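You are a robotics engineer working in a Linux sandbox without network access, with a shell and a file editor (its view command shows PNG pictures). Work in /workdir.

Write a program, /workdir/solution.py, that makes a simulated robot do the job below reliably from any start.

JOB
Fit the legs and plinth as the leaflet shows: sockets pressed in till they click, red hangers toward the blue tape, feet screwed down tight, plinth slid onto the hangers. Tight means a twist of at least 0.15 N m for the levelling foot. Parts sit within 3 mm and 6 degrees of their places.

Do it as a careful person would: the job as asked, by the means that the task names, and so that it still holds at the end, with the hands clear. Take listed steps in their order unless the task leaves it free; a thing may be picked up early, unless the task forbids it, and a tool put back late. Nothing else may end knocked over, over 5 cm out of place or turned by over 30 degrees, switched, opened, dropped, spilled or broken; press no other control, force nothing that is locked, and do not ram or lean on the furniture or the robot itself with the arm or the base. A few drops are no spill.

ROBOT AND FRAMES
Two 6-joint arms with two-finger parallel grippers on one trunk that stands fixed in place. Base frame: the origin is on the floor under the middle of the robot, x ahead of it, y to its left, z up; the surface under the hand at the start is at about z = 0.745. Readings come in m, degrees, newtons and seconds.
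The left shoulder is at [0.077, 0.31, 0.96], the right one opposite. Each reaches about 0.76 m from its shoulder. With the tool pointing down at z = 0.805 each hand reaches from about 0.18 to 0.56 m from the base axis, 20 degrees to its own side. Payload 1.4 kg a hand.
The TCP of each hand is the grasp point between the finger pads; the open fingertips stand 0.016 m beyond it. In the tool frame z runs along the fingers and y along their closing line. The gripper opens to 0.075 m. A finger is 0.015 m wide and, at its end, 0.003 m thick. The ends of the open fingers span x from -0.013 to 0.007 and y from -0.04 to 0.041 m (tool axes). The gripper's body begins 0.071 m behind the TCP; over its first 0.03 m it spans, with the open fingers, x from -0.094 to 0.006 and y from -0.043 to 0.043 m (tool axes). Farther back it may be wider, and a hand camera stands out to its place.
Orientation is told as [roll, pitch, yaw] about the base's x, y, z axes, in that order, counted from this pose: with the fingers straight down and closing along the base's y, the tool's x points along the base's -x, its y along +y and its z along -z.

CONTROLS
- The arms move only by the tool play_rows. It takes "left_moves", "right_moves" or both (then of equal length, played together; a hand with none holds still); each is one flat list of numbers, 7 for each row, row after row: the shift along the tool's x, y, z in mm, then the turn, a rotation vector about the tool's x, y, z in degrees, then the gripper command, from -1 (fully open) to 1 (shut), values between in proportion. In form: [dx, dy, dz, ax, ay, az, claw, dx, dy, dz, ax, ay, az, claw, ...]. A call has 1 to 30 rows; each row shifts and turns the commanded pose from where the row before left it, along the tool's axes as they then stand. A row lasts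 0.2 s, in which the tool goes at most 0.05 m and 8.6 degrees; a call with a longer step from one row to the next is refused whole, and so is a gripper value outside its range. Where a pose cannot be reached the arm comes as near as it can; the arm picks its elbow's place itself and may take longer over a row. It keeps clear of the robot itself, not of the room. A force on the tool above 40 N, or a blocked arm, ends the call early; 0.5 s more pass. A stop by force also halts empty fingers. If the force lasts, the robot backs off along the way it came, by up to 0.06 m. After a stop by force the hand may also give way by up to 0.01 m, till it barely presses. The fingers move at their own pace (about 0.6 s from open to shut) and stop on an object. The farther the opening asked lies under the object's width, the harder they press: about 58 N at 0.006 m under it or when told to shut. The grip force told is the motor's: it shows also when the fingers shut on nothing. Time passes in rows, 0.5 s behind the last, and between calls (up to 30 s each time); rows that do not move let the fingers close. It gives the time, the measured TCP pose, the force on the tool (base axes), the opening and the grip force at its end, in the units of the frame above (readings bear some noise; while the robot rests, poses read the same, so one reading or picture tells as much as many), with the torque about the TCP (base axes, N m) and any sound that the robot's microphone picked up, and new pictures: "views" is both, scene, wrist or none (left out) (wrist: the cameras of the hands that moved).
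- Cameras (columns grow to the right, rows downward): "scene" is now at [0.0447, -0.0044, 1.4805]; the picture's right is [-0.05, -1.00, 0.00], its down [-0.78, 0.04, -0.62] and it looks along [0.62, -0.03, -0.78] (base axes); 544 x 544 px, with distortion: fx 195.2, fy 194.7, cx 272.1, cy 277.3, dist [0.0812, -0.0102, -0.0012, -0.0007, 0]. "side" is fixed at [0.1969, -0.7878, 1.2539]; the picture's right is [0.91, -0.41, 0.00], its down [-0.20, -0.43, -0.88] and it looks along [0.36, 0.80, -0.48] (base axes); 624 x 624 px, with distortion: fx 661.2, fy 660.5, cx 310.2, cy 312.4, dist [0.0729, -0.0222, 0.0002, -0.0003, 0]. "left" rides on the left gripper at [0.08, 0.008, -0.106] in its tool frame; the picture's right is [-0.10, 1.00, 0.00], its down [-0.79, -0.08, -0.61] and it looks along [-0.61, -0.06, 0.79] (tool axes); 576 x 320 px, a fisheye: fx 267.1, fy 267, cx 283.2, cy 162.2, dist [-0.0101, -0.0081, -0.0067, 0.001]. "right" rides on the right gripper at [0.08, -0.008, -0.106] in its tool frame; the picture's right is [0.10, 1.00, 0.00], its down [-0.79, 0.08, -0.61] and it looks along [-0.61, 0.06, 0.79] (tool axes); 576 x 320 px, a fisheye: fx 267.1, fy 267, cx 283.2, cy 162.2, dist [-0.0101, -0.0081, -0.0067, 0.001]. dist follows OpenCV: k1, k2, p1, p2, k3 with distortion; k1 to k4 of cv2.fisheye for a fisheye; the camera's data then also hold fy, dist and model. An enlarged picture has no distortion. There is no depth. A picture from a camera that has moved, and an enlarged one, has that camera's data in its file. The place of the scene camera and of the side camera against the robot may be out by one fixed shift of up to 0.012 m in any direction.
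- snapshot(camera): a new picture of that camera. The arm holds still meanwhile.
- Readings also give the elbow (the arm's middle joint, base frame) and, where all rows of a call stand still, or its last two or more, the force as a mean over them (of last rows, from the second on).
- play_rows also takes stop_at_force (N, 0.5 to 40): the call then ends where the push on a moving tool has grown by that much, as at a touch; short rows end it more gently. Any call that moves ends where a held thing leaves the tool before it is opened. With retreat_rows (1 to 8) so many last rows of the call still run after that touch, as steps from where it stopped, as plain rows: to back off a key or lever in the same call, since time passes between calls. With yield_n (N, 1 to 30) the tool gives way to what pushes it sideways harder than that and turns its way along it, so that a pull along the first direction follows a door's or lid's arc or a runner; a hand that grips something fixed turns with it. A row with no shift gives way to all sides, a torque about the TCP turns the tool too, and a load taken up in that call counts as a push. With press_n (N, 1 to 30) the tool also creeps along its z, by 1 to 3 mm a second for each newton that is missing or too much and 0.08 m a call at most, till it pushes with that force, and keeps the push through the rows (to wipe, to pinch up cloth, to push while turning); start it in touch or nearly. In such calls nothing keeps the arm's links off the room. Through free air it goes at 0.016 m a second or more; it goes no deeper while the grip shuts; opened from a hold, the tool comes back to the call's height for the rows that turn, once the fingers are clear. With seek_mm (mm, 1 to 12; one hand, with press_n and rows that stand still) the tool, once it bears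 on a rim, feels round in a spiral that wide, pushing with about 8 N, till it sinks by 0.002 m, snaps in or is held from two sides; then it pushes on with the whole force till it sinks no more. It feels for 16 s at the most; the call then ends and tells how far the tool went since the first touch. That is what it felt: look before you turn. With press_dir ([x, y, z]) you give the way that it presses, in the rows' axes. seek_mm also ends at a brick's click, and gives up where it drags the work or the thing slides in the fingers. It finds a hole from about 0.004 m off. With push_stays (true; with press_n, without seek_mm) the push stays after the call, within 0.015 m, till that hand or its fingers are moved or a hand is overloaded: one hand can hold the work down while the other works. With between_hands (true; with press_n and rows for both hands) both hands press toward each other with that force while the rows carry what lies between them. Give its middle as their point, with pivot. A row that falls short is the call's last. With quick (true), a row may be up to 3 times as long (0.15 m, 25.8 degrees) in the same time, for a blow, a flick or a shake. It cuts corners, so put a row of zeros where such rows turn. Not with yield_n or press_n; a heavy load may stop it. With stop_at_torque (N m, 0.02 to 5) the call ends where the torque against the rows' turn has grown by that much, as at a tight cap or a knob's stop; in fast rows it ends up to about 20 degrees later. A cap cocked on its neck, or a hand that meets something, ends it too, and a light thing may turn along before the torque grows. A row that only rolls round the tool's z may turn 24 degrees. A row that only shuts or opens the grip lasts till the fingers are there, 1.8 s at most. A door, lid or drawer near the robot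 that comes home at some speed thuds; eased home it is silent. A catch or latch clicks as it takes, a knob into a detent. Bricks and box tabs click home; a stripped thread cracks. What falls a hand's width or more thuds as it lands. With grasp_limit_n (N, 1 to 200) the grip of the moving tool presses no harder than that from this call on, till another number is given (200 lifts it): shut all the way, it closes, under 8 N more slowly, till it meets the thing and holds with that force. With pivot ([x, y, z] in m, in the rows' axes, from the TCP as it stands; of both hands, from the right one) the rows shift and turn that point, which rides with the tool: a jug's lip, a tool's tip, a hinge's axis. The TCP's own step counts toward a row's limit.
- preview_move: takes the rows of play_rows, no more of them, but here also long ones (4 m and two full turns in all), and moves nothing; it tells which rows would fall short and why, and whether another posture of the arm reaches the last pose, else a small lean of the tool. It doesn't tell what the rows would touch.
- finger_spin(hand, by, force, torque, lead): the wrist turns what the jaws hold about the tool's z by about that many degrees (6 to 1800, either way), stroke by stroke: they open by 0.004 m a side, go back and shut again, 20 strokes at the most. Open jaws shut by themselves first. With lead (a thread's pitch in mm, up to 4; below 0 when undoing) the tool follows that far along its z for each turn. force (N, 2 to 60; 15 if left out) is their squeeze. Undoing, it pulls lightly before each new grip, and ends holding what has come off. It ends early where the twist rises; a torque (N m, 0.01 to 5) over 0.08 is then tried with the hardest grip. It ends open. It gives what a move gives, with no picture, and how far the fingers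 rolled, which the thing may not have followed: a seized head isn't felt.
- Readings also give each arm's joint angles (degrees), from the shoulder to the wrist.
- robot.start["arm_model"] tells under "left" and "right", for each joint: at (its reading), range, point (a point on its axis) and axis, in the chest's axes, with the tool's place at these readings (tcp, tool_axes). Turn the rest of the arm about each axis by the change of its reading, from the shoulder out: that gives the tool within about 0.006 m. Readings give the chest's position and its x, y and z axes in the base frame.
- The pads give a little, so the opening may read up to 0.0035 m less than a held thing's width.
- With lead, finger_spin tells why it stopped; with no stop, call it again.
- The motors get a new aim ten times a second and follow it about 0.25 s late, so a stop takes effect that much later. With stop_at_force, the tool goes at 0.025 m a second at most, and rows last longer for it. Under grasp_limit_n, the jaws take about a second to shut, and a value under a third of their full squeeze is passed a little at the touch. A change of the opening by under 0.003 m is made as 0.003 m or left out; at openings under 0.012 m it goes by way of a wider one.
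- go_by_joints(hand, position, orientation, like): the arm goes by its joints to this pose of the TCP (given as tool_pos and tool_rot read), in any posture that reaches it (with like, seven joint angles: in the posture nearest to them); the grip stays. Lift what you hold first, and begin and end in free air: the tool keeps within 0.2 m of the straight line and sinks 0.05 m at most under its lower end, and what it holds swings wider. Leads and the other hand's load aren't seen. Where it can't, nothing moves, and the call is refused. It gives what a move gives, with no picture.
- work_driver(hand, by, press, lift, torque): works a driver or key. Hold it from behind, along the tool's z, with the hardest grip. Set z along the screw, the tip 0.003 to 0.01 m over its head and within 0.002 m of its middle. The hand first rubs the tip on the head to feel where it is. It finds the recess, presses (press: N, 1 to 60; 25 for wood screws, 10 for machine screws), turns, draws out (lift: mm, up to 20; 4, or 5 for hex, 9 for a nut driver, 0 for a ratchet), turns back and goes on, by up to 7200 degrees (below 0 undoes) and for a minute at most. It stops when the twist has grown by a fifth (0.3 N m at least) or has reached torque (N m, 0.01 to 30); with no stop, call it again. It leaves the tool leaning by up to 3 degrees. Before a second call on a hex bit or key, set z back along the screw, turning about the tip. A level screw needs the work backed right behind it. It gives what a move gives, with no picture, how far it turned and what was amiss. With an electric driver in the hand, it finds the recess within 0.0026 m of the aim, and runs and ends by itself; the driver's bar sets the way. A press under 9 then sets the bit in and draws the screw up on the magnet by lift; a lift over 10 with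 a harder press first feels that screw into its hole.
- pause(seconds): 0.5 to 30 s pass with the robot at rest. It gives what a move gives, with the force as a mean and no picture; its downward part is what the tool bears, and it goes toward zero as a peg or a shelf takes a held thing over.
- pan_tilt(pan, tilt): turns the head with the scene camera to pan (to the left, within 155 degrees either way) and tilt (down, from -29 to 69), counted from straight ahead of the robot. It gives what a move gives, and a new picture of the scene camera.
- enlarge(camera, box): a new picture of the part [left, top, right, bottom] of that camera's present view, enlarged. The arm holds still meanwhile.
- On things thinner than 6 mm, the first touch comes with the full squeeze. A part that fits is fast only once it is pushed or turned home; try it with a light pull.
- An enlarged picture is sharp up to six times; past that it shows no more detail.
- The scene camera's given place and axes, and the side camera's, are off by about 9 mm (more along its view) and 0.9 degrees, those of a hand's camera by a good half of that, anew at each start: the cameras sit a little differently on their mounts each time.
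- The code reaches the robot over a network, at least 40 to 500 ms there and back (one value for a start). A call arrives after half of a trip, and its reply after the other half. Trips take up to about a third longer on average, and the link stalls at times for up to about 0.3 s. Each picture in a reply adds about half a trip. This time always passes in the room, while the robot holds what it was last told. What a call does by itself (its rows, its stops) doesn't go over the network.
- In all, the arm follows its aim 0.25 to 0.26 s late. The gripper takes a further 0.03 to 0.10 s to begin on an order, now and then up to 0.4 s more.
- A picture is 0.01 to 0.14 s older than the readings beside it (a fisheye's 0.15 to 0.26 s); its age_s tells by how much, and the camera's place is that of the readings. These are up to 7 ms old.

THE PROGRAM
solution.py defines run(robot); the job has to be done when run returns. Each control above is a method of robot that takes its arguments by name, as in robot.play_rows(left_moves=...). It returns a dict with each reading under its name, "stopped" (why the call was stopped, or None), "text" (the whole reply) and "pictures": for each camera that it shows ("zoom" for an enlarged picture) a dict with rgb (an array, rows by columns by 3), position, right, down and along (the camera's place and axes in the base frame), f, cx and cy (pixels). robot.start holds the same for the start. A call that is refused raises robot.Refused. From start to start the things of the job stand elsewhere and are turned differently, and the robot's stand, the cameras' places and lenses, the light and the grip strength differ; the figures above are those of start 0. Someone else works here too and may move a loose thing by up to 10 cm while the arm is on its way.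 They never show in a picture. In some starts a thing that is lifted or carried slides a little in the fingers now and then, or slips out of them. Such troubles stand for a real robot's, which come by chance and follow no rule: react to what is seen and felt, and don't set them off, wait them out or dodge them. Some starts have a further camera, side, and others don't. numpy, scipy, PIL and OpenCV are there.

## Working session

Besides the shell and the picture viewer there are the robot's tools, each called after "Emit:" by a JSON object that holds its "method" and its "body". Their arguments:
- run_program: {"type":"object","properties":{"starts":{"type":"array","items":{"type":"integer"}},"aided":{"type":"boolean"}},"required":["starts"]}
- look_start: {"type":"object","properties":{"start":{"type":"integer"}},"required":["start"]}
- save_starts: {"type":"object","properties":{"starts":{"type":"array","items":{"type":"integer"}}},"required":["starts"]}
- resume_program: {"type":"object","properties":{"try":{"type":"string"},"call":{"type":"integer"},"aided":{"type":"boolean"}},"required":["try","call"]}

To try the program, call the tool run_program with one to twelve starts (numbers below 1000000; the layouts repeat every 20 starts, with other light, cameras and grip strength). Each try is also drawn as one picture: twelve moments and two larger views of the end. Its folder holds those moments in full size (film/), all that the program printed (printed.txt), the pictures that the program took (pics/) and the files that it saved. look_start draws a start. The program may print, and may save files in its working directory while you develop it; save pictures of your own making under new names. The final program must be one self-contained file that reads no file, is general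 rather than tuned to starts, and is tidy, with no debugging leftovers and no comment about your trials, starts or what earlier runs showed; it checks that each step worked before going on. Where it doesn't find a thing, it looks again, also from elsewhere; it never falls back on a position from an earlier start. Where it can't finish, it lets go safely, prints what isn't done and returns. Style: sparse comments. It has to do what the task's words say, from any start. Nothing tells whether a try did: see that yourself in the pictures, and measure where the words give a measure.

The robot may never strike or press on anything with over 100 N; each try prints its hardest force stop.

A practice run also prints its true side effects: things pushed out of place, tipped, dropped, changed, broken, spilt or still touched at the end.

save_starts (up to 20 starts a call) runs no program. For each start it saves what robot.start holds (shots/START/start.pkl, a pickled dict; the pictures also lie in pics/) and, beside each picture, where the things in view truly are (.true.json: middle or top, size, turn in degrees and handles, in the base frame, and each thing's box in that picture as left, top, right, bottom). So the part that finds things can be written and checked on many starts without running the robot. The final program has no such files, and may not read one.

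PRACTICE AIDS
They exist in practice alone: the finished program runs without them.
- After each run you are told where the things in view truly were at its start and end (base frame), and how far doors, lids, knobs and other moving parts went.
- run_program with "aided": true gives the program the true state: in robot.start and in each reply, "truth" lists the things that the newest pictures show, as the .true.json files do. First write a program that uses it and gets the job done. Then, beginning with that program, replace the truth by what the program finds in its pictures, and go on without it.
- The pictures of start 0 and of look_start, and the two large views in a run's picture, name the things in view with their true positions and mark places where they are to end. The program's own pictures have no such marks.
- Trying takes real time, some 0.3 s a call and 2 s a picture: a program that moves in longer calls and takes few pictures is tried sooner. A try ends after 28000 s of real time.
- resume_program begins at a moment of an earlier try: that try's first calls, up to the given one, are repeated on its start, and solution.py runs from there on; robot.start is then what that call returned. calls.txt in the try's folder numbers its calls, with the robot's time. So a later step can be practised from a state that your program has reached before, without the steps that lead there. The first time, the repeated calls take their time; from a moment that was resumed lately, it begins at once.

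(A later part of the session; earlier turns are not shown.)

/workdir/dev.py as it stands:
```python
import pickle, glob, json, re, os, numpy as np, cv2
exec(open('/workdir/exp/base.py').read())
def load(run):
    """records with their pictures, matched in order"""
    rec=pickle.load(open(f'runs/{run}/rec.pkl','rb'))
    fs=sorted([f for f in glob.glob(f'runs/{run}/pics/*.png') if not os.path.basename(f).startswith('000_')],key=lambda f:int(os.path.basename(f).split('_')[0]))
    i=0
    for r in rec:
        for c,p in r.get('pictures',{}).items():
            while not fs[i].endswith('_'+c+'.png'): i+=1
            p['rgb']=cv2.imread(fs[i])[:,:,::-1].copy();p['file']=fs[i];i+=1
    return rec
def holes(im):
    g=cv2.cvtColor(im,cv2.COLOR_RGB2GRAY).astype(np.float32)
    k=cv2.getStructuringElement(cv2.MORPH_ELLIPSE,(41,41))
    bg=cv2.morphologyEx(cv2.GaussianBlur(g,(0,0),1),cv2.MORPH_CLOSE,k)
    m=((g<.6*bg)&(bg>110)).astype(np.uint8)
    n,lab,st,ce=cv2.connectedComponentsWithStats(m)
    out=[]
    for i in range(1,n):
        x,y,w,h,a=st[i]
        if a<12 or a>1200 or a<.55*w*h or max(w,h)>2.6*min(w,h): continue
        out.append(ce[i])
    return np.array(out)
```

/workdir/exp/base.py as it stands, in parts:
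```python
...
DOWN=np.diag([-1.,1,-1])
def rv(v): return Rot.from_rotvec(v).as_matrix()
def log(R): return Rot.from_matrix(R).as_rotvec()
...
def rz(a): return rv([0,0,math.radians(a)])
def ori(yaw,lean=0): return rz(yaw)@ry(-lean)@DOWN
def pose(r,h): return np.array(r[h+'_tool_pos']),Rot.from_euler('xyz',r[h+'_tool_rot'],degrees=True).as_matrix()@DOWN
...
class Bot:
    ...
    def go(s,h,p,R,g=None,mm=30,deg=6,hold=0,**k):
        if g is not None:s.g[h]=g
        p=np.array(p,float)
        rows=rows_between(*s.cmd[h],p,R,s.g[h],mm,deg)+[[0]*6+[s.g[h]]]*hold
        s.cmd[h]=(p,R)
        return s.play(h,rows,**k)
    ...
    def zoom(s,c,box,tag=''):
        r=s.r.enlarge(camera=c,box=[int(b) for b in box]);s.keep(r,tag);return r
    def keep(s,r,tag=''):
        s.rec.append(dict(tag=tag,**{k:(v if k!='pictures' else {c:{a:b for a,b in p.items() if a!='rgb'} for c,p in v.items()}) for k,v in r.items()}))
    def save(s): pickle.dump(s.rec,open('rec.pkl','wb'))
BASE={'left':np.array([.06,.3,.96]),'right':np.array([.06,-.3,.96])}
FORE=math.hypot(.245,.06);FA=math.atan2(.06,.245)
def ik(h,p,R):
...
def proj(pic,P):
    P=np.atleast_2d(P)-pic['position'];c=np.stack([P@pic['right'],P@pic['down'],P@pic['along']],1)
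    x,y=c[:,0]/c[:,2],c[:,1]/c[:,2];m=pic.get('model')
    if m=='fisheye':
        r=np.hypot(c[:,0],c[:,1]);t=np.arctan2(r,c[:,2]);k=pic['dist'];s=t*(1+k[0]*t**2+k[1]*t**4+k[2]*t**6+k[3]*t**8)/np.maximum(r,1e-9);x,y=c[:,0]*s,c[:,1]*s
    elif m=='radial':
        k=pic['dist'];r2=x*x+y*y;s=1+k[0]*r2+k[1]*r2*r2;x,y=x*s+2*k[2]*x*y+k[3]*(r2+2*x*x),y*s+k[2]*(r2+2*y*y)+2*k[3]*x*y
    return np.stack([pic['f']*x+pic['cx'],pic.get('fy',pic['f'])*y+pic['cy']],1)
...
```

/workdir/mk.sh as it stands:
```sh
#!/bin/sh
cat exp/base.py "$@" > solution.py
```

```bash
cd /workdir; cat > t2.py <<'E'
from dev import *
from scipy.optimize import least_squares
import sys
HO=np.array([[u+a,v+b,0] for u in(-85,85) for v in(51.3,-75.2) for a in(-17,17) for b in(-17,17)])/1000
def camR(p): return np.stack([p['right'],p['down'],p['along']],1)
def pin(p,R,t,P):
    c=(P-t)@R;return c[:,:2]/c[:,2:]*p['f']+[p['cx'],p['cy']]
def solve(p,P):
    h=holes(p['rgb'])
    if len(h)<6: return
    R=camR(p);R=rv(log(R));t=p['position'].copy();u=pin(p,R,t,P);best=None
    for i in range(16):
        for j in range(len(h)):
            d=h[j]-u[i]
            if np.hypot(*d)>80: continue
            D=np.linalg.norm(u[:,None]+d-h[None],axis=2).min(1);sc=np.exp(-(D/10)**2).sum()-np.hypot(*d)/200
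            if best is None or sc>best[0]: best=(sc,d)
    if best is None: return
    uu=u+best[1];x=np.zeros(6)
    for tol in(14,10,5,2):
        D=np.linalg.norm(uu[:,None]-h[None],axis=2);ok=D.min(1)<tol;m=h[D.argmin(1)[ok]]
        if ok.sum()<6: return
        r=least_squares(lambda x:(pin(p,rv(x[:3])@R,t+x[3:],P[ok])-m).ravel(),x,loss='soft_l1');x=r.x
        uu=pin(p,rv(x[:3])@R,t+x[3:],P)
    return rv(x[:3])@R,t+x[3:],ok,m,np.sqrt((r.fun**2).mean())
if __name__=='__main__':
  for run in sys.argv[1:]:
    rec=load(run);fl=[t for t in rec[0]['truth'] if 'floor' in t['name']][0]
    P=HO@rz(fl['yaw']).T+fl['centre']+[0,0,.009]
    out=[]
    for i,r in enumerate(rec):
        if r['tag'] in('z','sb'):
            p=r['pictures']['zoom'];s=solve(p,P)
            if s is None: print('none');continue
            h='scene' if r['tag']=='sb' else list(rec[i-1]['pictures'])[0]
            print(h,s[2].sum(),'%.2f'%s[4],np.round((s[1]-p['position'])*1000,1),np.round(np.degrees(log(s[0]@camR(p).T)),2),rec[i-2].get(h+'_joint angles'))
            if h!='scene': out.append(dict(h=h,R=s[0],t=s[1],ok=s[2],m=s[3],pic={k:v for k,v in p.items() if k!='rgb'},mv=rec[i-2],fl=fl))
    pickle.dump(out,open(f'runs/{run}/pnp.pkl','wb'))
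E
python3 t2.py 004_start0 004_start8 | cut -c1-130
```

```text
scene 16 0.11 [-4.6 -0.4 -7.2] [ 0.19  0.7  -0.07] None
right 12 0.27 [ 8.1 -4.1 -3.1] [1.3  0.3  2.97] [23.0, 30.4, 0.0, 86.1, 51.4, 85.5, -41.6]
right 11 0.53 [-0.6 -6.7  2.5] [0.61 1.34 2.81] [29.1, 53.7, 0.0, 37.0, 74.8, 100.3, 55.9]
right 12 0.10 [ 3.  -7.7  0.1] [1.27 1.22 2.8 ] [30.2, 31.7, 0.0, 81.5, 58.4, 101.1, 13.4]
right 16 0.16 [-0.7 -8.5  0. ] [-0.37  1.31  3.21] [46.1, 22.5, 0.0, 86.5, 47.1, 114.8, 42.3]
none
right 8 0.07 [ 7.9 -7.2 -2. ] [ 0.07 -0.1   3.38] [37.2, 32.6, 0.0, 74.5, 41.9, 82.4, -7.4]
right 15 0.10 [-4.  -7.9  0.8] [0.24 1.43 2.98] [42.7, 15.9, 0.0, 100.6, 48.2, 115.1, 63.7]
right 12 0.18 [ 3.2 -8.1 -0.5] [0.25 0.7  3.49] [36.4, 37.9, 0.0, 58.4, 58.9, 96.4, 14.3]
right 16 0.13 [ 5.9 -4.4  0. ] [0.21 0.05 3.53] [29.8, 5.8, 0.0, 108.1, 38.3, 88.1, -20.2]
right 9 0.35 [ 10.7 -13.2  -5. ] [2.56 0.79 3.26] [41.1, 48.3, 0.0, 38.6, 81.8, 78.3, -12.6]
right 14 0.12 [ 6.9 -1.4 -1.3] [0.66 0.75 3.33] [35.8, 20.9, 0.0, 84.1, 58.7, 89.6, -31.3]
none
right 15 0.10 [ 6.5 -6.4 -1.9] [1.17 0.4  2.92] [32.3, 24.1, 0.0, 89.8, 54.4, 84.6, -8.8]
right 15 0.11 [ 1.6 -8.6 -1.1] [1.76 0.6  3.15] [23.2, 40.4, 0.0, 55.1, 75.2, 93.9, 16.1]
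right 14 0.34 [ 1.  -8.9  0.3] [0.67 1.41 3.07] [45.7, 35.0, 0.0, 75.2, 59.1, 105.7, 42.0]
right 12 0.14 [ 5.5 -5.9 -2.7] [ 0.59 -0.66  3.41] [18.3, 36.7, 0.0, 63.2, 51.8, 74.2, -23.0]
right 10 0.10 [ 7.4 -6.4 -3.1] [1.87 0.95 2.59] [26.9, 47.4, 0.0, 54.9, 76.7, 89.2, -20.0]
right 11 0.24 [ 7.4 -6.7 -1.6] [0.21 0.25 3.13] [30.0, 48.1, 0.0, 55.1, 51.0, 88.0, -26.0]
right 10 0.09 [ 6.9 -5.1 -0.8] [-0.14 -0.37  3.44] [37.1, 15.8, 0.0, 109.4, 21.3, 83.0, -15.8]
right 10 0.11 [-0.1 -8.8  1.2] [0.05 1.03 3.64] [30.5, 24.2, 0.0, 89.5, 37.6, 107.3, 24.0]
left 14 0.12 [ 4.7 -0.2  1. ] [-0.38  1.31  0.51] [27.8, 21.2, 0.0, 84.8, 63.4, 92.1, -6.3]
left 9 0.32 [6.9 1.  0.7] [0.18 1.38 0.76] [38.1, 51.2, 0.0, 55.7, 70.1, 102.6, 16.4]
left 12 0.21 [6.6 3.7 1.4] [0.12 1.51 0.27] [27.7, 52.3, 0.0, 49.1, 65.4, 88.0, 49.1]
left 10 0.10 [5.  1.5 1.5] [-0.11  1.35  0.45] [28.5, 31.7, 0.0, 88.2, 46.3, 87.9, 4.0]
left 16 0.07 [5.  0.5 0.7] [0.54 1.39 0.23] [47.5, 33.7, 0.0, 71.4, 58.0, 101.4, 13.2]
left 9 0.15 [4.8 2.2 4. ] [-0.14  1.42  0.16] [30.0, 12.2, 0.0, 102.3, 50.6, 102.5, 35.3]
left 16 0.10 [5.3 3.3 1.5] [0.76 1.33 0.09] [47.9, 16.7, 0.0, 96.8, 34.7, 102.5, 34.1]
left 8 0.06 [6.4 1.7 0.8] [0.24 1.2  0.55] [33.1, 38.2, 0.0, 74.9, 63.3, 86.0, 35.0]
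left 16 0.09 [5.3 3.8 0.9] [0.75 1.31 0.06] [50.1, 23.3, 0.0, 100.0, 27.8, 106.7, 29.9]
left 11 0.40 [5.9 1.3 1.3] [0.44 1.28 0.47] [38.4, 38.6, 0.0, 75.1, 58.3, 87.6, 28.8]
left 10 0.09 [ 6.4 -1.3  0.2] [-0.18  1.12  0.6 ] [27.0, 54.9, 0.0, 46.1, 81.3, 78.8, -4.6]
left 10 0.13 [9.4 4.8 1.4] [0.18 1.51 0.67] [32.7, 44.5, 0.0, 57.7, 77.2, 84.0, 51.1]
left 10 0.12 [8.6 3.6 0.8] [0.35 1.37 0.72] [35.5, 42.6, 0.0, 64.1, 73.3, 87.2, 52.9]
left 6 0.64 [ 7.9  1.9 16.2] [0.41 4.29 0.41] [35.9, 38.3, 0.0, 79.6, 43.9, 116.7, 40.5]
left 15 0.18 [-0.  -1.4  1.8] [-0.35  1.34  0.24] [20.7, 37.4, 0.0, 77.9, 46.2, 59.7, -38.8]
left 13 0.13 [6.8 2.  1.8] [-0.51  1.31  0.37] [17.0, 45.8, 0.0, 57.0, 71.4, 80.7, 22.5]
left 10 0.09 [5.4 1.2 1.6] [0.09 1.44 0.3 ] [35.3, 28.0, 0.0, 80.5, 53.7, 92.7, 15.2]
left 15 0.11 [ 2.8 -0.7  1.9] [0.12 1.42 0.01] [32.3, 18.3, 0.0, 89.7, 45.4, 80.5, -7.4]
left 16 0.28 [6.2 1.8 1. ] [0.44 1.36 0.39] [43.1, 36.4, 0.0, 68.5, 59.5, 96.4, 24.2]
none
scene 16 0.09 [ 4.3 10.9 -0.9] [ 0.39 -0.22 -0.33] None
right 11 0.07 [-14.   -8.7   6.3] [-0.15 -3.67 -1.05] [23.5, 16.5, 0.0, 106.3, 45.1, 85.8, -41.1]
right 12 0.20 [-21.   14.8  -1.8] [-0.02 -4.55 -1.15] [30.5, 32.9, 0.0, 72.6, 60.2, 100.6, 57.2]
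right 13 0.14 [-21.9   3.1  -1.1] [ 0.35 -4.55 -0.85] [31.6, 18.0, 0.0, 100.8, 53.0, 101.2, 14.8]
right 16 0.11 [-23.8  10.   -4.8] [ 1.91 -4.35 -1.  ] [50.6, 10.3, 0.0, 102.4, 45.5, 116.3, 46.7]
none
right 9 0.71 [-14.2 -11.6   3.4] [ 1.88 -2.   -0.92] [39.6, 19.1, 0.0, 94.4, 35.1, 84.0, -5.4]
right 15 0.11 [-21.   14.4  -3.6] [ 1.45 -4.87 -0.9 ] [47.2, 3.9, 0.0, 115.0, 47.7, 116.4, 68.4]
right 12 0.15 [-22.8   3.1  -1.9] [ 1.22 -3.81 -1.14] [39.0, 22.7, 0.0, 82.3, 50.9, 97.8, 16.7]
right 16 0.10 [-17.8  -6.1   0.8] [ 0.91 -3.69 -1.36] [32.2, -8.1, 0.0, 122.1, 38.2, 89.2, -18.1]
right 9 0.11 [-16.   -6.2   0.8] [ 0.92 -3.66 -1.1 ] [44.0, 28.0, 0.0, 73.1, 66.9, 79.0, -9.9]
right 8 0.08 [-20.3  -1.7   0.3] [ 0.61 -3.98 -0.89] [44.2, 39.9, 0.0, 59.0, 74.5, 82.2, 3.0]
right 16 0.11 [-15.7  -6.5   4.1] [ 0.92 -3.74 -0.93] [38.3, 7.1, 0.0, 101.9, 54.6, 90.6, -29.0]
none
right 13 0.16 [-22.    6.9  -0.9] [-1.14 -4.15 -0.77] [15.7, 35.8, 0.0, 65.2, 73.2, 85.5, 21.6]
right 15 0.12 [-18.8  -4.5   1.3] [ 0.41 -4.01 -1.05] [34.7, 10.9, 0.0, 108.0, 49.6, 85.0, -7.1]
none
right 13 0.19 [-23.6   5.5  -1.9] [ 0.37 -4.19 -1.22] [37.0, 42.2, 0.0, 62.4, 62.1, 92.4, 25.5]
right 13 0.09 [-21.8   4.5  -1.3] [-0.31 -4.38 -0.91] [23.2, 23.9, 0.0, 81.7, 65.3, 94.0, 16.2]
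right 8 0.05 [-25.    8.7  -4.2] [ 1.38 -4.73 -0.88] [49.4, 23.1, 0.0, 93.7, 54.0, 106.2, 45.9]
right 10 0.12 [-17.2  -6.1  -0.9] [-0.1  -3.25 -1.48] [17.5, 21.0, 0.0, 87.0, 44.1, 74.1, -23.6]
left 14 0.13 [14.2  8.4 -3.7] [ 0.37  0.89 -3.73] [34.4, 56.6, 0.0, 44.0, 77.0, 83.5, 13.7]
left 11 0.34 [ 9.9 11.9 -1.6] [ 0.32  1.64 -3.97] [31.2, 38.1, 0.0, 72.0, 70.0, 91.0, 37.8]
none
none
left 15 0.20 [14.1  4.6  0. ] [ 2.22  0.01 -3.54] [33.5, 15.2, 0.0, 102.3, 29.7, 85.2, -3.3]
left 14 0.09 [15.3  6.  -0.5] [ 1.13  1.35 -3.83] [35.8, 13.4, 0.0, 95.1, 61.5, 93.7, 1.1]
left 12 0.10 [15.7  9.4  1. ] [ 1.35  1.94 -3.72] [45.5, 43.5, 0.0, 68.5, 66.5, 102.8, 24.0]
none
left 13 0.10 [14.7  7.8 -1.1] [ 1.31  0.9  -3.78] [35.7, 24.3, 0.0, 99.5, 42.1, 89.7, 11.1]
left 16 0.10 [16.5  7.2  1.5] [ 2.48  1.01 -3.81] [55.7, 30.0, 0.0, 77.0, 58.0, 103.5, 21.4]
left 12 0.12 [ 9.3 13.5  1.7] [ 1.9   1.79 -3.96] [39.6, 5.8, 0.0, 109.7, 51.8, 104.7, 44.8]
none
left 13 0.23 [10.9 11.9 -3.1] [ 0.83  0.86 -3.94] [40.9, 30.9, 0.0, 86.4, 58.4, 86.7, 42.8]
none
left 9 0.09 [13.1 10.5 -2.7] [ 1.25  0.75 -4.01] [46.3, 32.2, 0.0, 85.3, 54.3, 89.0, 36.6]
left 6 0.64 [ -1.9  -9.4 -14.5] [ 0.25 -1.67 -1.07] [33.4, 42.0, 0.0, 69.2, 69.9, 78.7, 1.7]
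left 12 0.09 [ 9.4 13.3 -4. ] [ 0.64  0.97 -3.67] [39.8, 35.3, 0.0, 73.3, 70.1, 84.0, 57.9]
left 12 0.08 [ 9.5 13.5 -2.9] [ 0.82  1.18 -3.69] [43.2, 34.2, 0.0, 77.6, 67.7, 87.7, 60.6]
none
left 16 0.15 [12.6 -3.4 -1.2] [ 0.78 -0.76 -3.34] [26.8, 26.9, 0.0, 94.6, 36.9, 61.9, -32.2]
```

```bash
cd /workdir; cat > t3.py <<'E'
from dev import *
from t2 import HO,camR,pin
from scipy.optimize import least_squares
import sys
def fk(h,q):
    a,q2,q4,q5,side,roll=np.radians(q)
    up=math.pi/2-q2;fo=FA-(q4-math.pi/2+q2);lean=math.pi-q2-q4-q5
    r=.02+.264*math.cos(up)+FORE*math.cos(fo)+.074*math.sin(lean);v=.264*math.sin(up)+FORE*math.sin(fo)-.074*math.cos(lean)
    Z=rv([0,0,a]);R=Z@rv([0,-lean,0])@rv([side,0,0])@DOWN@rv([0,0,roll])
    return BASE[h]+Z@[r,0,v]+R@[.044,0,.1663],R
def grav(h,q):
    # lever arms of a point mass near the gripper
    def f(q):
        p,R=fk(h,q);return (p+R@[-.04,0,-.11])[2]
    return np.array([(f(q+d*.01)-f(q))/math.radians(.01) for d in np.eye(6)])
for run in sys.argv[1:]:
  D=pickle.load(open(f'runs/{run}/pnp.pkl','rb'));D=[d for d in D if d['ok'].sum()>=8]
  fl=D[0]['fl']
  prev={}
  for d in D:
    h=d['h'];p,R=pose(d['mv'],h);d['q']=ik(h,p,R);d['g']=grav(h,d['q']);d['mt']=R.T@(d['pic']['position']-p);d['mR']=R.T@camR(d['pic'])
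  for h in('left','right'):
    m=np.array([d['mt'] for d in D if d['h']==h]);print(h,'mount',m.mean(0),m.std(0))
  M={h:(np.mean([d['mt'] for d in D if d['h']==h],0),Rot.from_matrix([d['mR'] for d in D if d['h']==h]).mean().as_matrix()) for h in('left','right')}
  for mode in(0,1):
    def cam(d,x):
        h=d['h'];y=x[3:21] if h=='left' else x[21:39]
        p,R=fk(h,d['q']+y[:6]+mode*y[12:18]*d['g']*10)
        return R@rv(np.radians(y[6:9]))@M[h][1],p+R@(M[h][0]+y[9:12]/1000)
    def board(x): return HO@rz(fl['yaw']+x[2]).T+fl['centre']+[x[0]/1000,x[1]/1000,.009]
    def res(x):
        P=board(x);o=[(pin(d['pic'],*cam(d,x),P[d['ok']])-d['m']).ravel() for d in D]
        pr=np.r_[[3,3,3],np.tile([.2]*6+[1]*3+[.2]*3+[.5]*6,2)]
        return np.concatenate(o+[x*pr])
    r=least_squares(res,np.zeros(39),loss='soft_l1');x=r.x
    print(run,mode,'rms px',np.sqrt((r.fun[:-39]**2).mean()),'board',x[:3]);print(np.round(x[3:].reshape(2,18),2))
    e=[]
    for d in D:
        R,t=cam(d,x);P0=HO@rz(fl['yaw']).T+fl['centre']+[0,0,.009];Rb=rz(x[2]);c=P0.mean(0);c1=board(x).mean(0)
        Rt=Rb@d['R'];tt=Rb@(d['t']-c)+c1;tip=M[d['h']][1].T@(-M[d['h']][0])
        e.append(np.r_[((tt+Rt@tip)-(t+R@tip))*1000,np.degrees(log(Rt@R.T))])
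    e=np.array(e);print(' tcp resid mad',np.median(np.abs(e),0)*1.48,'max',np.abs(e).max(0))
E
python3 t3.py 004_start0 004_start8
```

```text
left mount [ 0.0793  0.0087 -0.1056] [0.0004 0.0002 0.0003]
right mount [ 0.0795 -0.0077 -0.1074] [0.0003 0.0002 0.0002]
004_start0 0 rms px 1.1911298342139165 board [-6.1221  2.8442  0.6639]
[[ 0.67  0.18  0.41  1.42 -1.07 -0.57 -0.05 -0.81  0.03 -2.26 -0.8  -0.99  0.   -0.   -0.    0.   -0.    0.  ]
 [ 0.05  0.64 -0.37  0.48  1.92 -3.32 -0.82 -0.51  0.12  2.88 -3.53 -2.18  0.    0.    0.    0.    0.    0.  ]]
 tcp resid mad [1.337  1.1137 1.311  0.4193 0.3944 0.1228] max [4.3091 4.8285 1.9621 0.7643 1.1377 0.3923]
004_start0 1 rms px 1.055885599998321 board [-7.6658  0.7391  0.411 ]
[[ 0.45 -1.98  1.62  0.95 -1.12 -0.52 -0.13 -0.47  0.06 -3.37 -1.13  1.9  -0.   -0.31  0.18 -0.66 -0.8  -1.29]
 [-0.06 -2.26  2.22  0.03  1.89 -3.27 -0.82 -0.35  0.13  1.76 -3.49  1.13 -0.   -0.37  0.42 -0.55 -1.9   1.06]]
 tcp resid mad [1.3291 1.6433 0.721  0.4611 0.3404 0.1827] max [3.4913 5.0066 1.9976 1.0399 1.0094 0.4449]
left mount [ 0.079   0.0073 -0.1056] [0.0003 0.0003 0.0002]
right mount [ 0.0775 -0.0074 -0.1052] [0.0003 0.0002 0.0002]
004_start8 0 rms px 1.0322943340683326 board [ 1.7535 12.7415  1.8864]
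[[ 1.76  0.07  0.42  1.35 -0.3   3.87  0.22 -0.1  -0.05 -6.92  1.86  2.42  0.   -0.   -0.    0.   -0.   -0.  ]
 [ 2.78  0.42 -0.57 -2.53 -2.47  1.2  -0.47 -0.89  0.25 16.66 -2.73 -9.3   0.    0.    0.    0.    0.    0.  ]]
 tcp resid mad [0.9149 0.9004 0.6704 0.2254 0.2827 0.1978] max [2.3578 5.3118 4.9943 0.5021 1.0723 0.5402]
004_start8 1 rms px 0.9671894380892501 board [1.6303 9.7899 1.5812]
[[ 1.52 -0.4   0.97  1.78 -0.35  3.95  0.15 -0.13 -0.04 -7.03  1.77  7.94  0.   -0.03  0.43 -1.41 -1.66 -0.22]
 [ 2.53 -1.39  0.14 -2.97 -2.51  1.23 -0.44 -0.66  0.23 15.1  -2.47 -8.63  0.   -0.23 -0.2   0.43 -0.83 -0.15]]
 tcp resid mad [0.937  0.9293 0.6009 0.2505 0.2049 0.1788] max [2.3947 5.4417 5.3163 0.344  1.184  0.5523]
```

```bash
cd /workdir; cat > t4.py <<'E'
from dev import *
ims=[]
for run in('004_start0','004_start8'):
    rec=load(run)
    for h in('left','right'):
        z=[r['pictures']['zoom'] for i,r in enumerate(rec) if r['tag']=='z' and h in rec[i-1]['pictures']]
        m=np.percentile(np.array([p['rgb'] for p in z]),70,axis=0).astype(np.uint8)
        m=(255*(m/255.)**.6).astype(np.uint8)[:,:,::-1].copy()
        i=[i for i,r in enumerate(rec) if r['tag']=='z' and h in rec[i-1]['pictures']][0]
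        p,R=pose(rec[i-2],h)
        for y in(-.0375,.0375):
            for pt in([0,y,0],[0,y,.016],[.007,y,.016],[-.013,y,0]):
                u=proj(z[0],p+R@pt)[0];cv2.circle(m,(int(u[0]),int(u[1])),2,(0,0,255),-1)
        ims.append(m[200:])
cv2.imwrite('pics/a.png',np.vstack([np.hstack(ims[:2]),np.hstack(ims[2:])]))
E
python3 t4.py
```

```text
(no output)
```

View /workdir/pics/a.png

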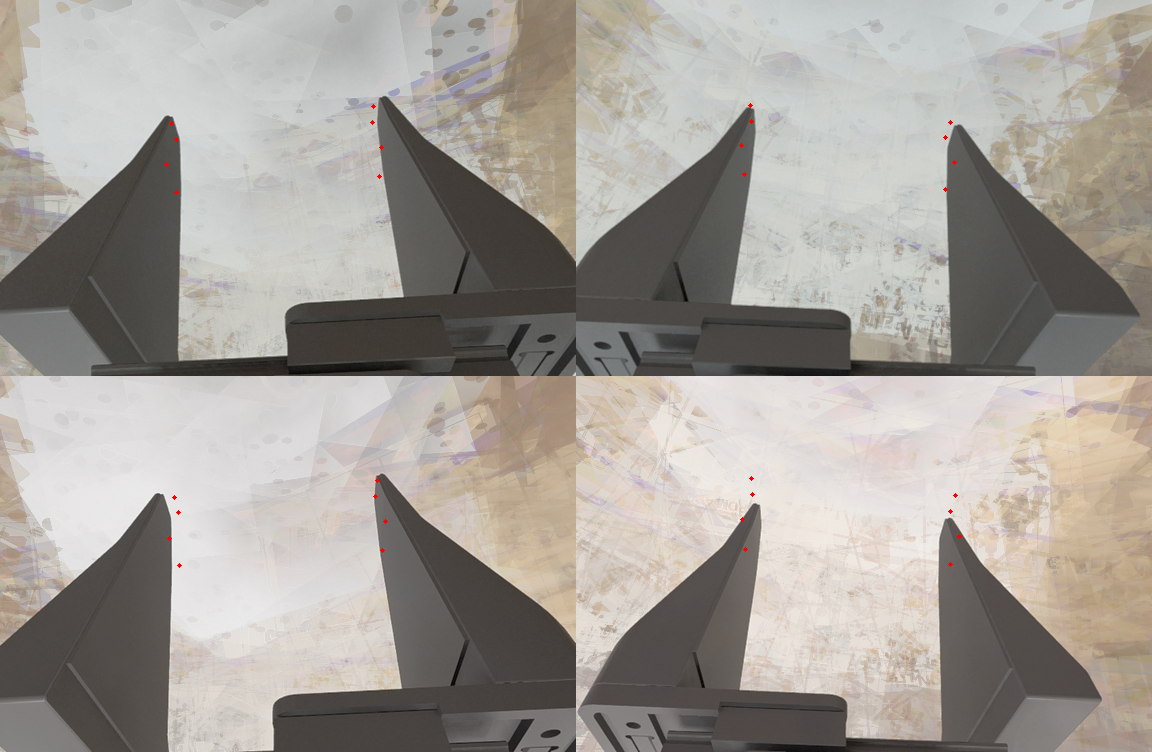

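```bash
cd /workdir
cat > exp/e3.py <<'E'
def run(robot):
    b=Bot(robot)
    b.go('left',[.1,.53,.98],ori(80));b.go('right',[.1,-.53,.98],ori(-80))
    r=robot.snapshot(camera='side');b.keep(r,'side');sc=r['pictures']['side']
    for t in r['truth']:
        c=np.array(t['centre']);s=np.array(t['size'])
        if np.linalg.norm(c-sc['position'])>.95 and 'floor' not in t['name'] and 'plinth'!=t['name'][-6:]: continue
        u=proj(sc,c)[0];w=max(52,s.max()*.6*sc['f']/np.linalg.norm(c-sc['position']))
        if min(u)<10 or max(u)>614: continue
        u=np.clip(u,w,624-w)
        b.zoom('side',[u[0]-w,u[1]-w,u[0]+w,u[1]+w],t)
    b.save()
E
./mk.sh exp/e3.py
```

```text
(no output)
```

Emit:
{"method": "run_program", "body": {"starts": [1,7], "aided": true}}

```text
start 1: the program ran to its end; ended at 14 s after 13 calls; force stops 0; side effects: none; picture: runs/005_start1/film.png
truly, at the start (base frame, m): upturned unit floor middle [0.565, -0.04, 0.765], turned -90.0 degrees; square leg post middle [0.604, 0.152, 0.793], turned 105.0 degrees; square leg post middle [0.409, 0.194, 0.793], turned -72.0 degrees; square leg post middle [0.397, 0.306, 0.793], turned 64.0 degrees; square leg post middle [0.766, 0.306, 0.758], turned 11.0 degrees; plinth hanger middle [0.4, -0.038, 0.762], turned -148.0 degrees; plinth hanger middle [0.502, -0.317, 0.762], turned -176.0 degrees; short plinth middle [0.55, -0.421, 0.798], turned 180.0 degrees; knock in leg socket middle [0.648, 0.328, 0.772], turned 7.0 degrees; knock in leg socket middle [0.519, 0.39, 0.768], turned 85.0 degrees; knock in leg socket middle [0.468, 0.27, 0.772], turned 117.0 degrees; knock in leg socket middle [0.513, 0.169, 0.773], turned 117.0 degrees; levelling foot middle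 [0.415, -0.233, 0.768], turned -171.0 degrees; levelling foot middle [0.686, -0.348, 0.768], turned -9.0 degrees; levelling foot middle [0.568, -0.277, 0.769], turned 39.0 degrees; levelling foot middle [0.577, -0.366, 0.768], turned -14.0 degrees
truly, at the end (base frame, m): upturned unit floor middle [0.565, -0.04, 0.765], turned -90.0 degrees; square leg post middle [0.604, 0.152, 0.793], turned 105.0 degrees; square leg post middle [0.409, 0.194, 0.793], turned -72.0 degrees; square leg post middle [0.397, 0.306, 0.793], turned 64.0 degrees; square leg post middle [0.766, 0.306, 0.758], turned 11.0 degrees; plinth hanger middle [0.4, -0.038, 0.762], turned -148.0 degrees; plinth hanger middle [0.502, -0.317, 0.762], turned -176.0 degrees; short plinth middle [0.55, -0.421, 0.798], turned 180.0 degrees; knock in leg socket middle [0.648, 0.328, 0.772], turned 7.0 degrees; knock in leg socket middle [0.519, 0.39, 0.768], turned 85.0 degrees; knock in leg socket middle [0.468, 0.27, 0.772], turned 117.0 degrees; knock in leg socket middle [0.513, 0.169, 0.773], turned 117.0 degrees; levelling foot middle [0.415, -0.233, 0.768], turned -171.0 degrees; levelling foot middle [0.686, -0.348, 0.768], turned -9.0 degrees; levelling foot middle [0.568, -0.277, 0.769], turned 39.0 degrees; levelling foot middle [0.577, -0.366, 0.768], turned -14.0 degrees

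start 7: the program ran to its end; ended at 13 s after 10 calls; force stops 0; side effects: none; picture: runs/005_start7/film.png
truly, at the start (base frame, m): upturned unit floor middle [0.414, 0.109, 0.765], turned -91.0 degrees; square leg post middle [0.254, 0.204, 0.793], turned -71.0 degrees; square leg post middle [0.262, 0.293, 0.793], turned -14.0 degrees; square leg post middle [0.494, 0.293, 0.793], turned 62.0 degrees; square leg post middle [0.305, 0.592, 0.758], turned -6.0 degrees; plinth hanger middle [0.243, 0.0, 0.762], turned 137.0 degrees; plinth hanger middle [0.342, -0.16, 0.762], turned 79.0 degrees; short plinth middle [0.523, -0.302, 0.798], turned 25.0 degrees; knock in leg socket middle [0.498, 0.452, 0.772], turned 107.0 degrees; knock in leg socket middle [0.53, 0.367, 0.772], turned -143.0 degrees; knock in leg socket middle [0.244, 0.403, 0.768], turned -70.0 degrees; knock in leg socket middle [0.365, 0.541, 0.768], turned 168.0 degrees; levelling foot middle [0.215, -0.142, 0.767], turned -87.0 degrees; levelling foot middle [0.427, -0.143, 0.769], turned 68.0 degrees; levelling foot middle [0.566, -0.132, 0.759], turned 86.0 degrees; levelling foot middle [0.33, -0.305, 0.769], turned 96.0 degrees
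truly, at the end (base frame, m): upturned unit floor middle [0.414, 0.109, 0.765], turned -91.0 degrees; square leg post middle [0.254, 0.204, 0.793], turned -71.0 degrees; square leg post middle [0.262, 0.293, 0.793], turned -14.0 degrees; square leg post middle [0.494, 0.293, 0.793], turned 62.0 degrees; square leg post middle [0.305, 0.592, 0.758], turned -6.0 degrees; plinth hanger middle [0.243, 0.0, 0.762], turned 137.0 degrees; plinth hanger middle [0.342, -0.16, 0.762], turned 79.0 degrees; short plinth middle [0.523, -0.302, 0.798], turned 25.0 degrees; knock in leg socket middle [0.498, 0.452, 0.772], turned 107.0 degrees; knock in leg socket middle [0.53, 0.367, 0.772], turned -143.0 degrees; knock in leg socket middle [0.244, 0.403, 0.768], turned -70.0 degrees; knock in leg socket middle [0.365, 0.541, 0.768], turned 168.0 degrees; levelling foot middle [0.215, -0.142, 0.767], turned -87.0 degrees; levelling foot middle [0.427, -0.143, 0.769], turned 68.0 degrees; levelling foot middle [0.566, -0.132, 0.759], turned 86.0 degrees; levelling foot middle [0.33, -0.305, 0.769], turned 96.0 degrees
```

```bash
cd /workdir; cat > t5.py <<'E'
from dev import *
ims=[]
for run in('005_start1','005_start7'):
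    for i,r in enumerate(load(run)):
        if isinstance(r['tag'],dict):
            p=r['pictures']['zoom'];print(run,i,r['tag']['name'],r['tag']['centre'],r['tag']['yaw'],r['tag']['tilt'],p['f'])
            im=cv2.resize((255*(p['rgb']/255.)**.7).astype(np.uint8)[:,:,::-1],(312,312),interpolation=cv2.INTER_AREA);cv2.putText(im,run[-1]+':%d'%i,(5,20),0,.6,(0,255,255),2);ims.append(im)
while len(ims)%6: ims.append(ims[0]*0)
cv2.imwrite('pics/a.png',np.vstack([np.hstack(ims[i:i+6]) for i in range(0,len(ims),6)]))
E
python3 t5.py
```

```text
005_start1 1 upturned unit floor [0.565, -0.04, 0.765] -90.0 0 1941.2
005_start1 2 square leg post [0.604, 0.152, 0.793] 105.0 0 3310.4
005_start1 3 square leg post [0.409, 0.194, 0.793] -72.0 0 3302.8
005_start1 4 square leg post [0.397, 0.306, 0.793] 64.0 0 3312.9
005_start1 5 square leg post [0.766, 0.306, 0.758] 11.0 90 3353.8
005_start1 6 short plinth [0.55, -0.421, 0.798] 180.0 0 2607.3
005_start1 7 knock in leg socket [0.648, 0.328, 0.772] 7.0 0 3320.5
005_start1 8 knock in leg socket [0.519, 0.39, 0.768] 85.0 15 3312.9
005_start1 9 knock in leg socket [0.468, 0.27, 0.772] 117.0 0 3302.8
005_start1 10 knock in leg socket [0.513, 0.169, 0.773] 117.0 2 3305.4
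005_start7 1 upturned unit floor [0.414, 0.109, 0.765] -91.0 0 2204.7
005_start7 2 square leg post [0.262, 0.293, 0.793] -14.0 0 4488.7
005_start7 3 square leg post [0.305, 0.592, 0.758] -6.0 90 4509.5
005_start7 4 short plinth [0.523, -0.302, 0.798] 25.0 0 2963.0
005_start7 5 knock in leg socket [0.498, 0.452, 0.772] 107.0 1 4509.5
005_start7 6 knock in leg socket [0.244, 0.403, 0.768] -70.0 15 4492.2
005_start7 7 knock in leg socket [0.365, 0.541, 0.768] 168.0 15 4513.0
```

View /workdir/pics/a.png

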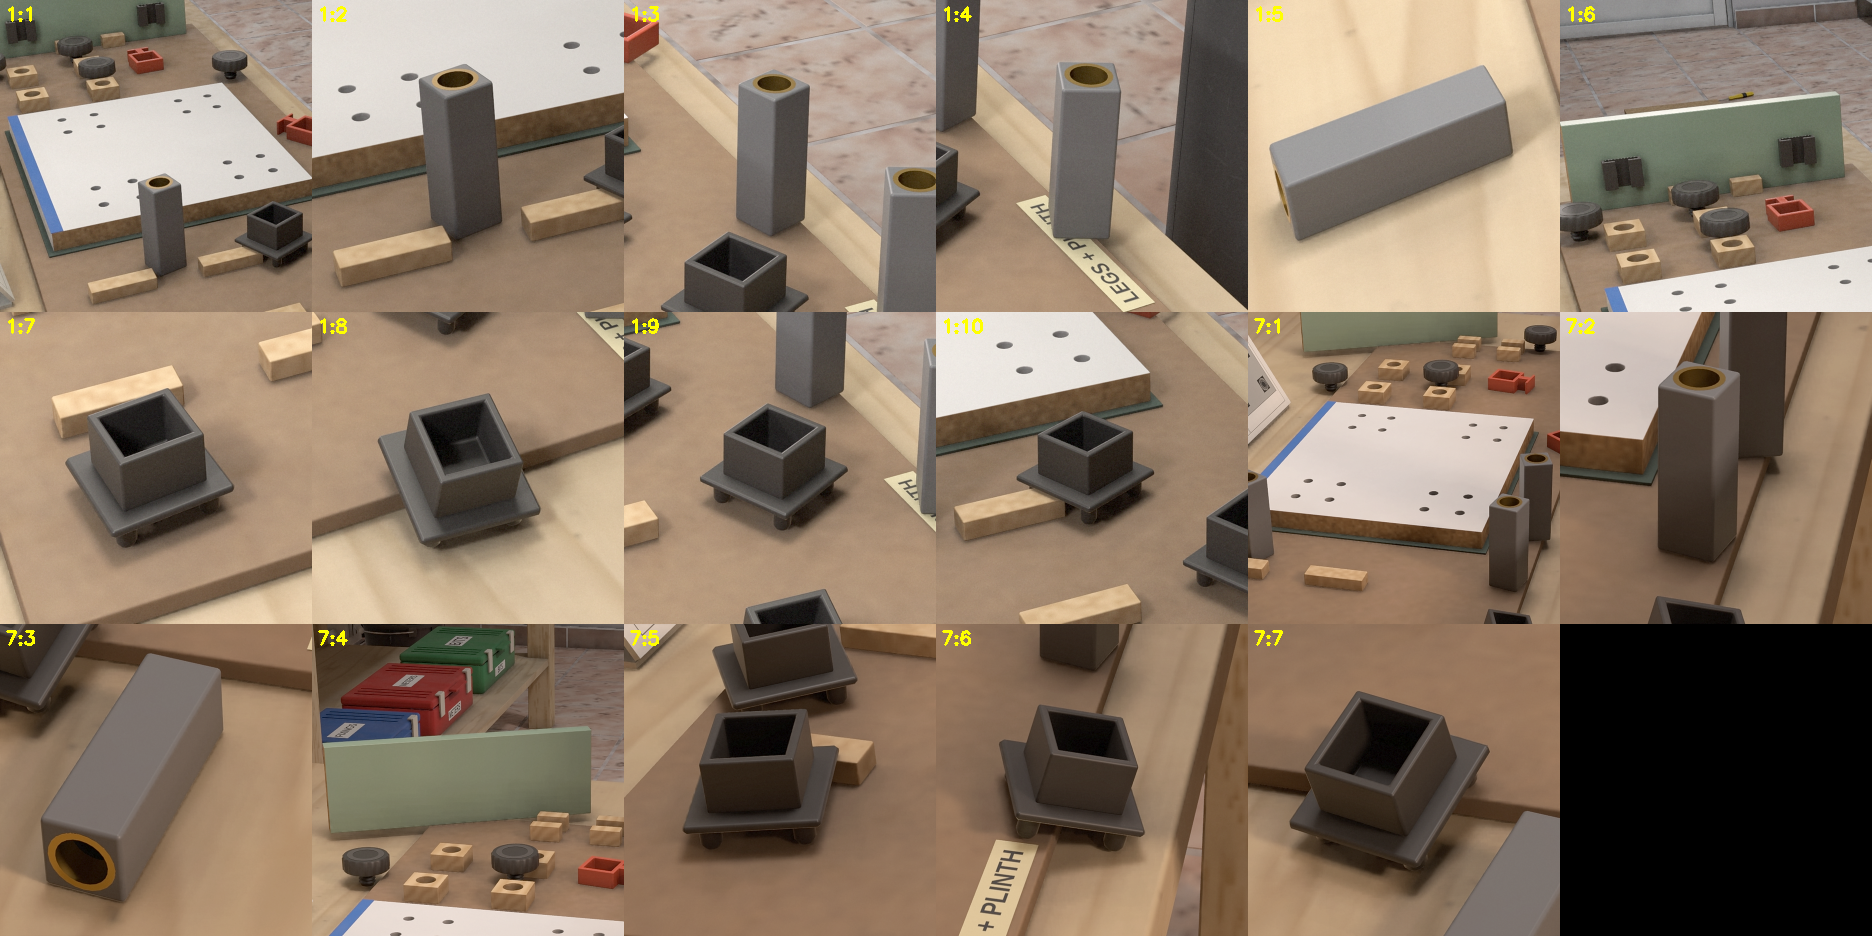

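```bash
cd /workdir
cat > exp/e4.py <<'E'
def run(robot):
    b=Bot(robot)
    b.go('left',[.1,.53,.98],ori(80));b.go('right',[.1,-.53,.98],ori(-80))
    r=robot.snapshot(camera='scene');b.keep(r,'scene');sc=r['pictures']['scene']
    c=np.array([t for t in r['truth'] if 'floor' in t['name']][0]['centre'])
    u=proj(sc,[[c[0]+a,c[1]+d,z] for a in(-.28,.27) for d in(-.6,.6) for z in(.745,.85)])
    lo,hi=u.min(0),u.max(0);w=sc['f']*.5
    n=np.ceil((hi-lo)/(w*.95)).astype(int)
    for j in range(n[1]):
        for i in range(n[0]):
            m=lo+(hi-lo)*(np.array([i,j])+.5)/n;m=np.clip(m,w/2,544-w/2)
            b.zoom('scene',[*(m-w/2),*(m+w/2)],'tile')
    b.save()
E
./mk.sh exp/e4.py
```

```text
(no output)
```

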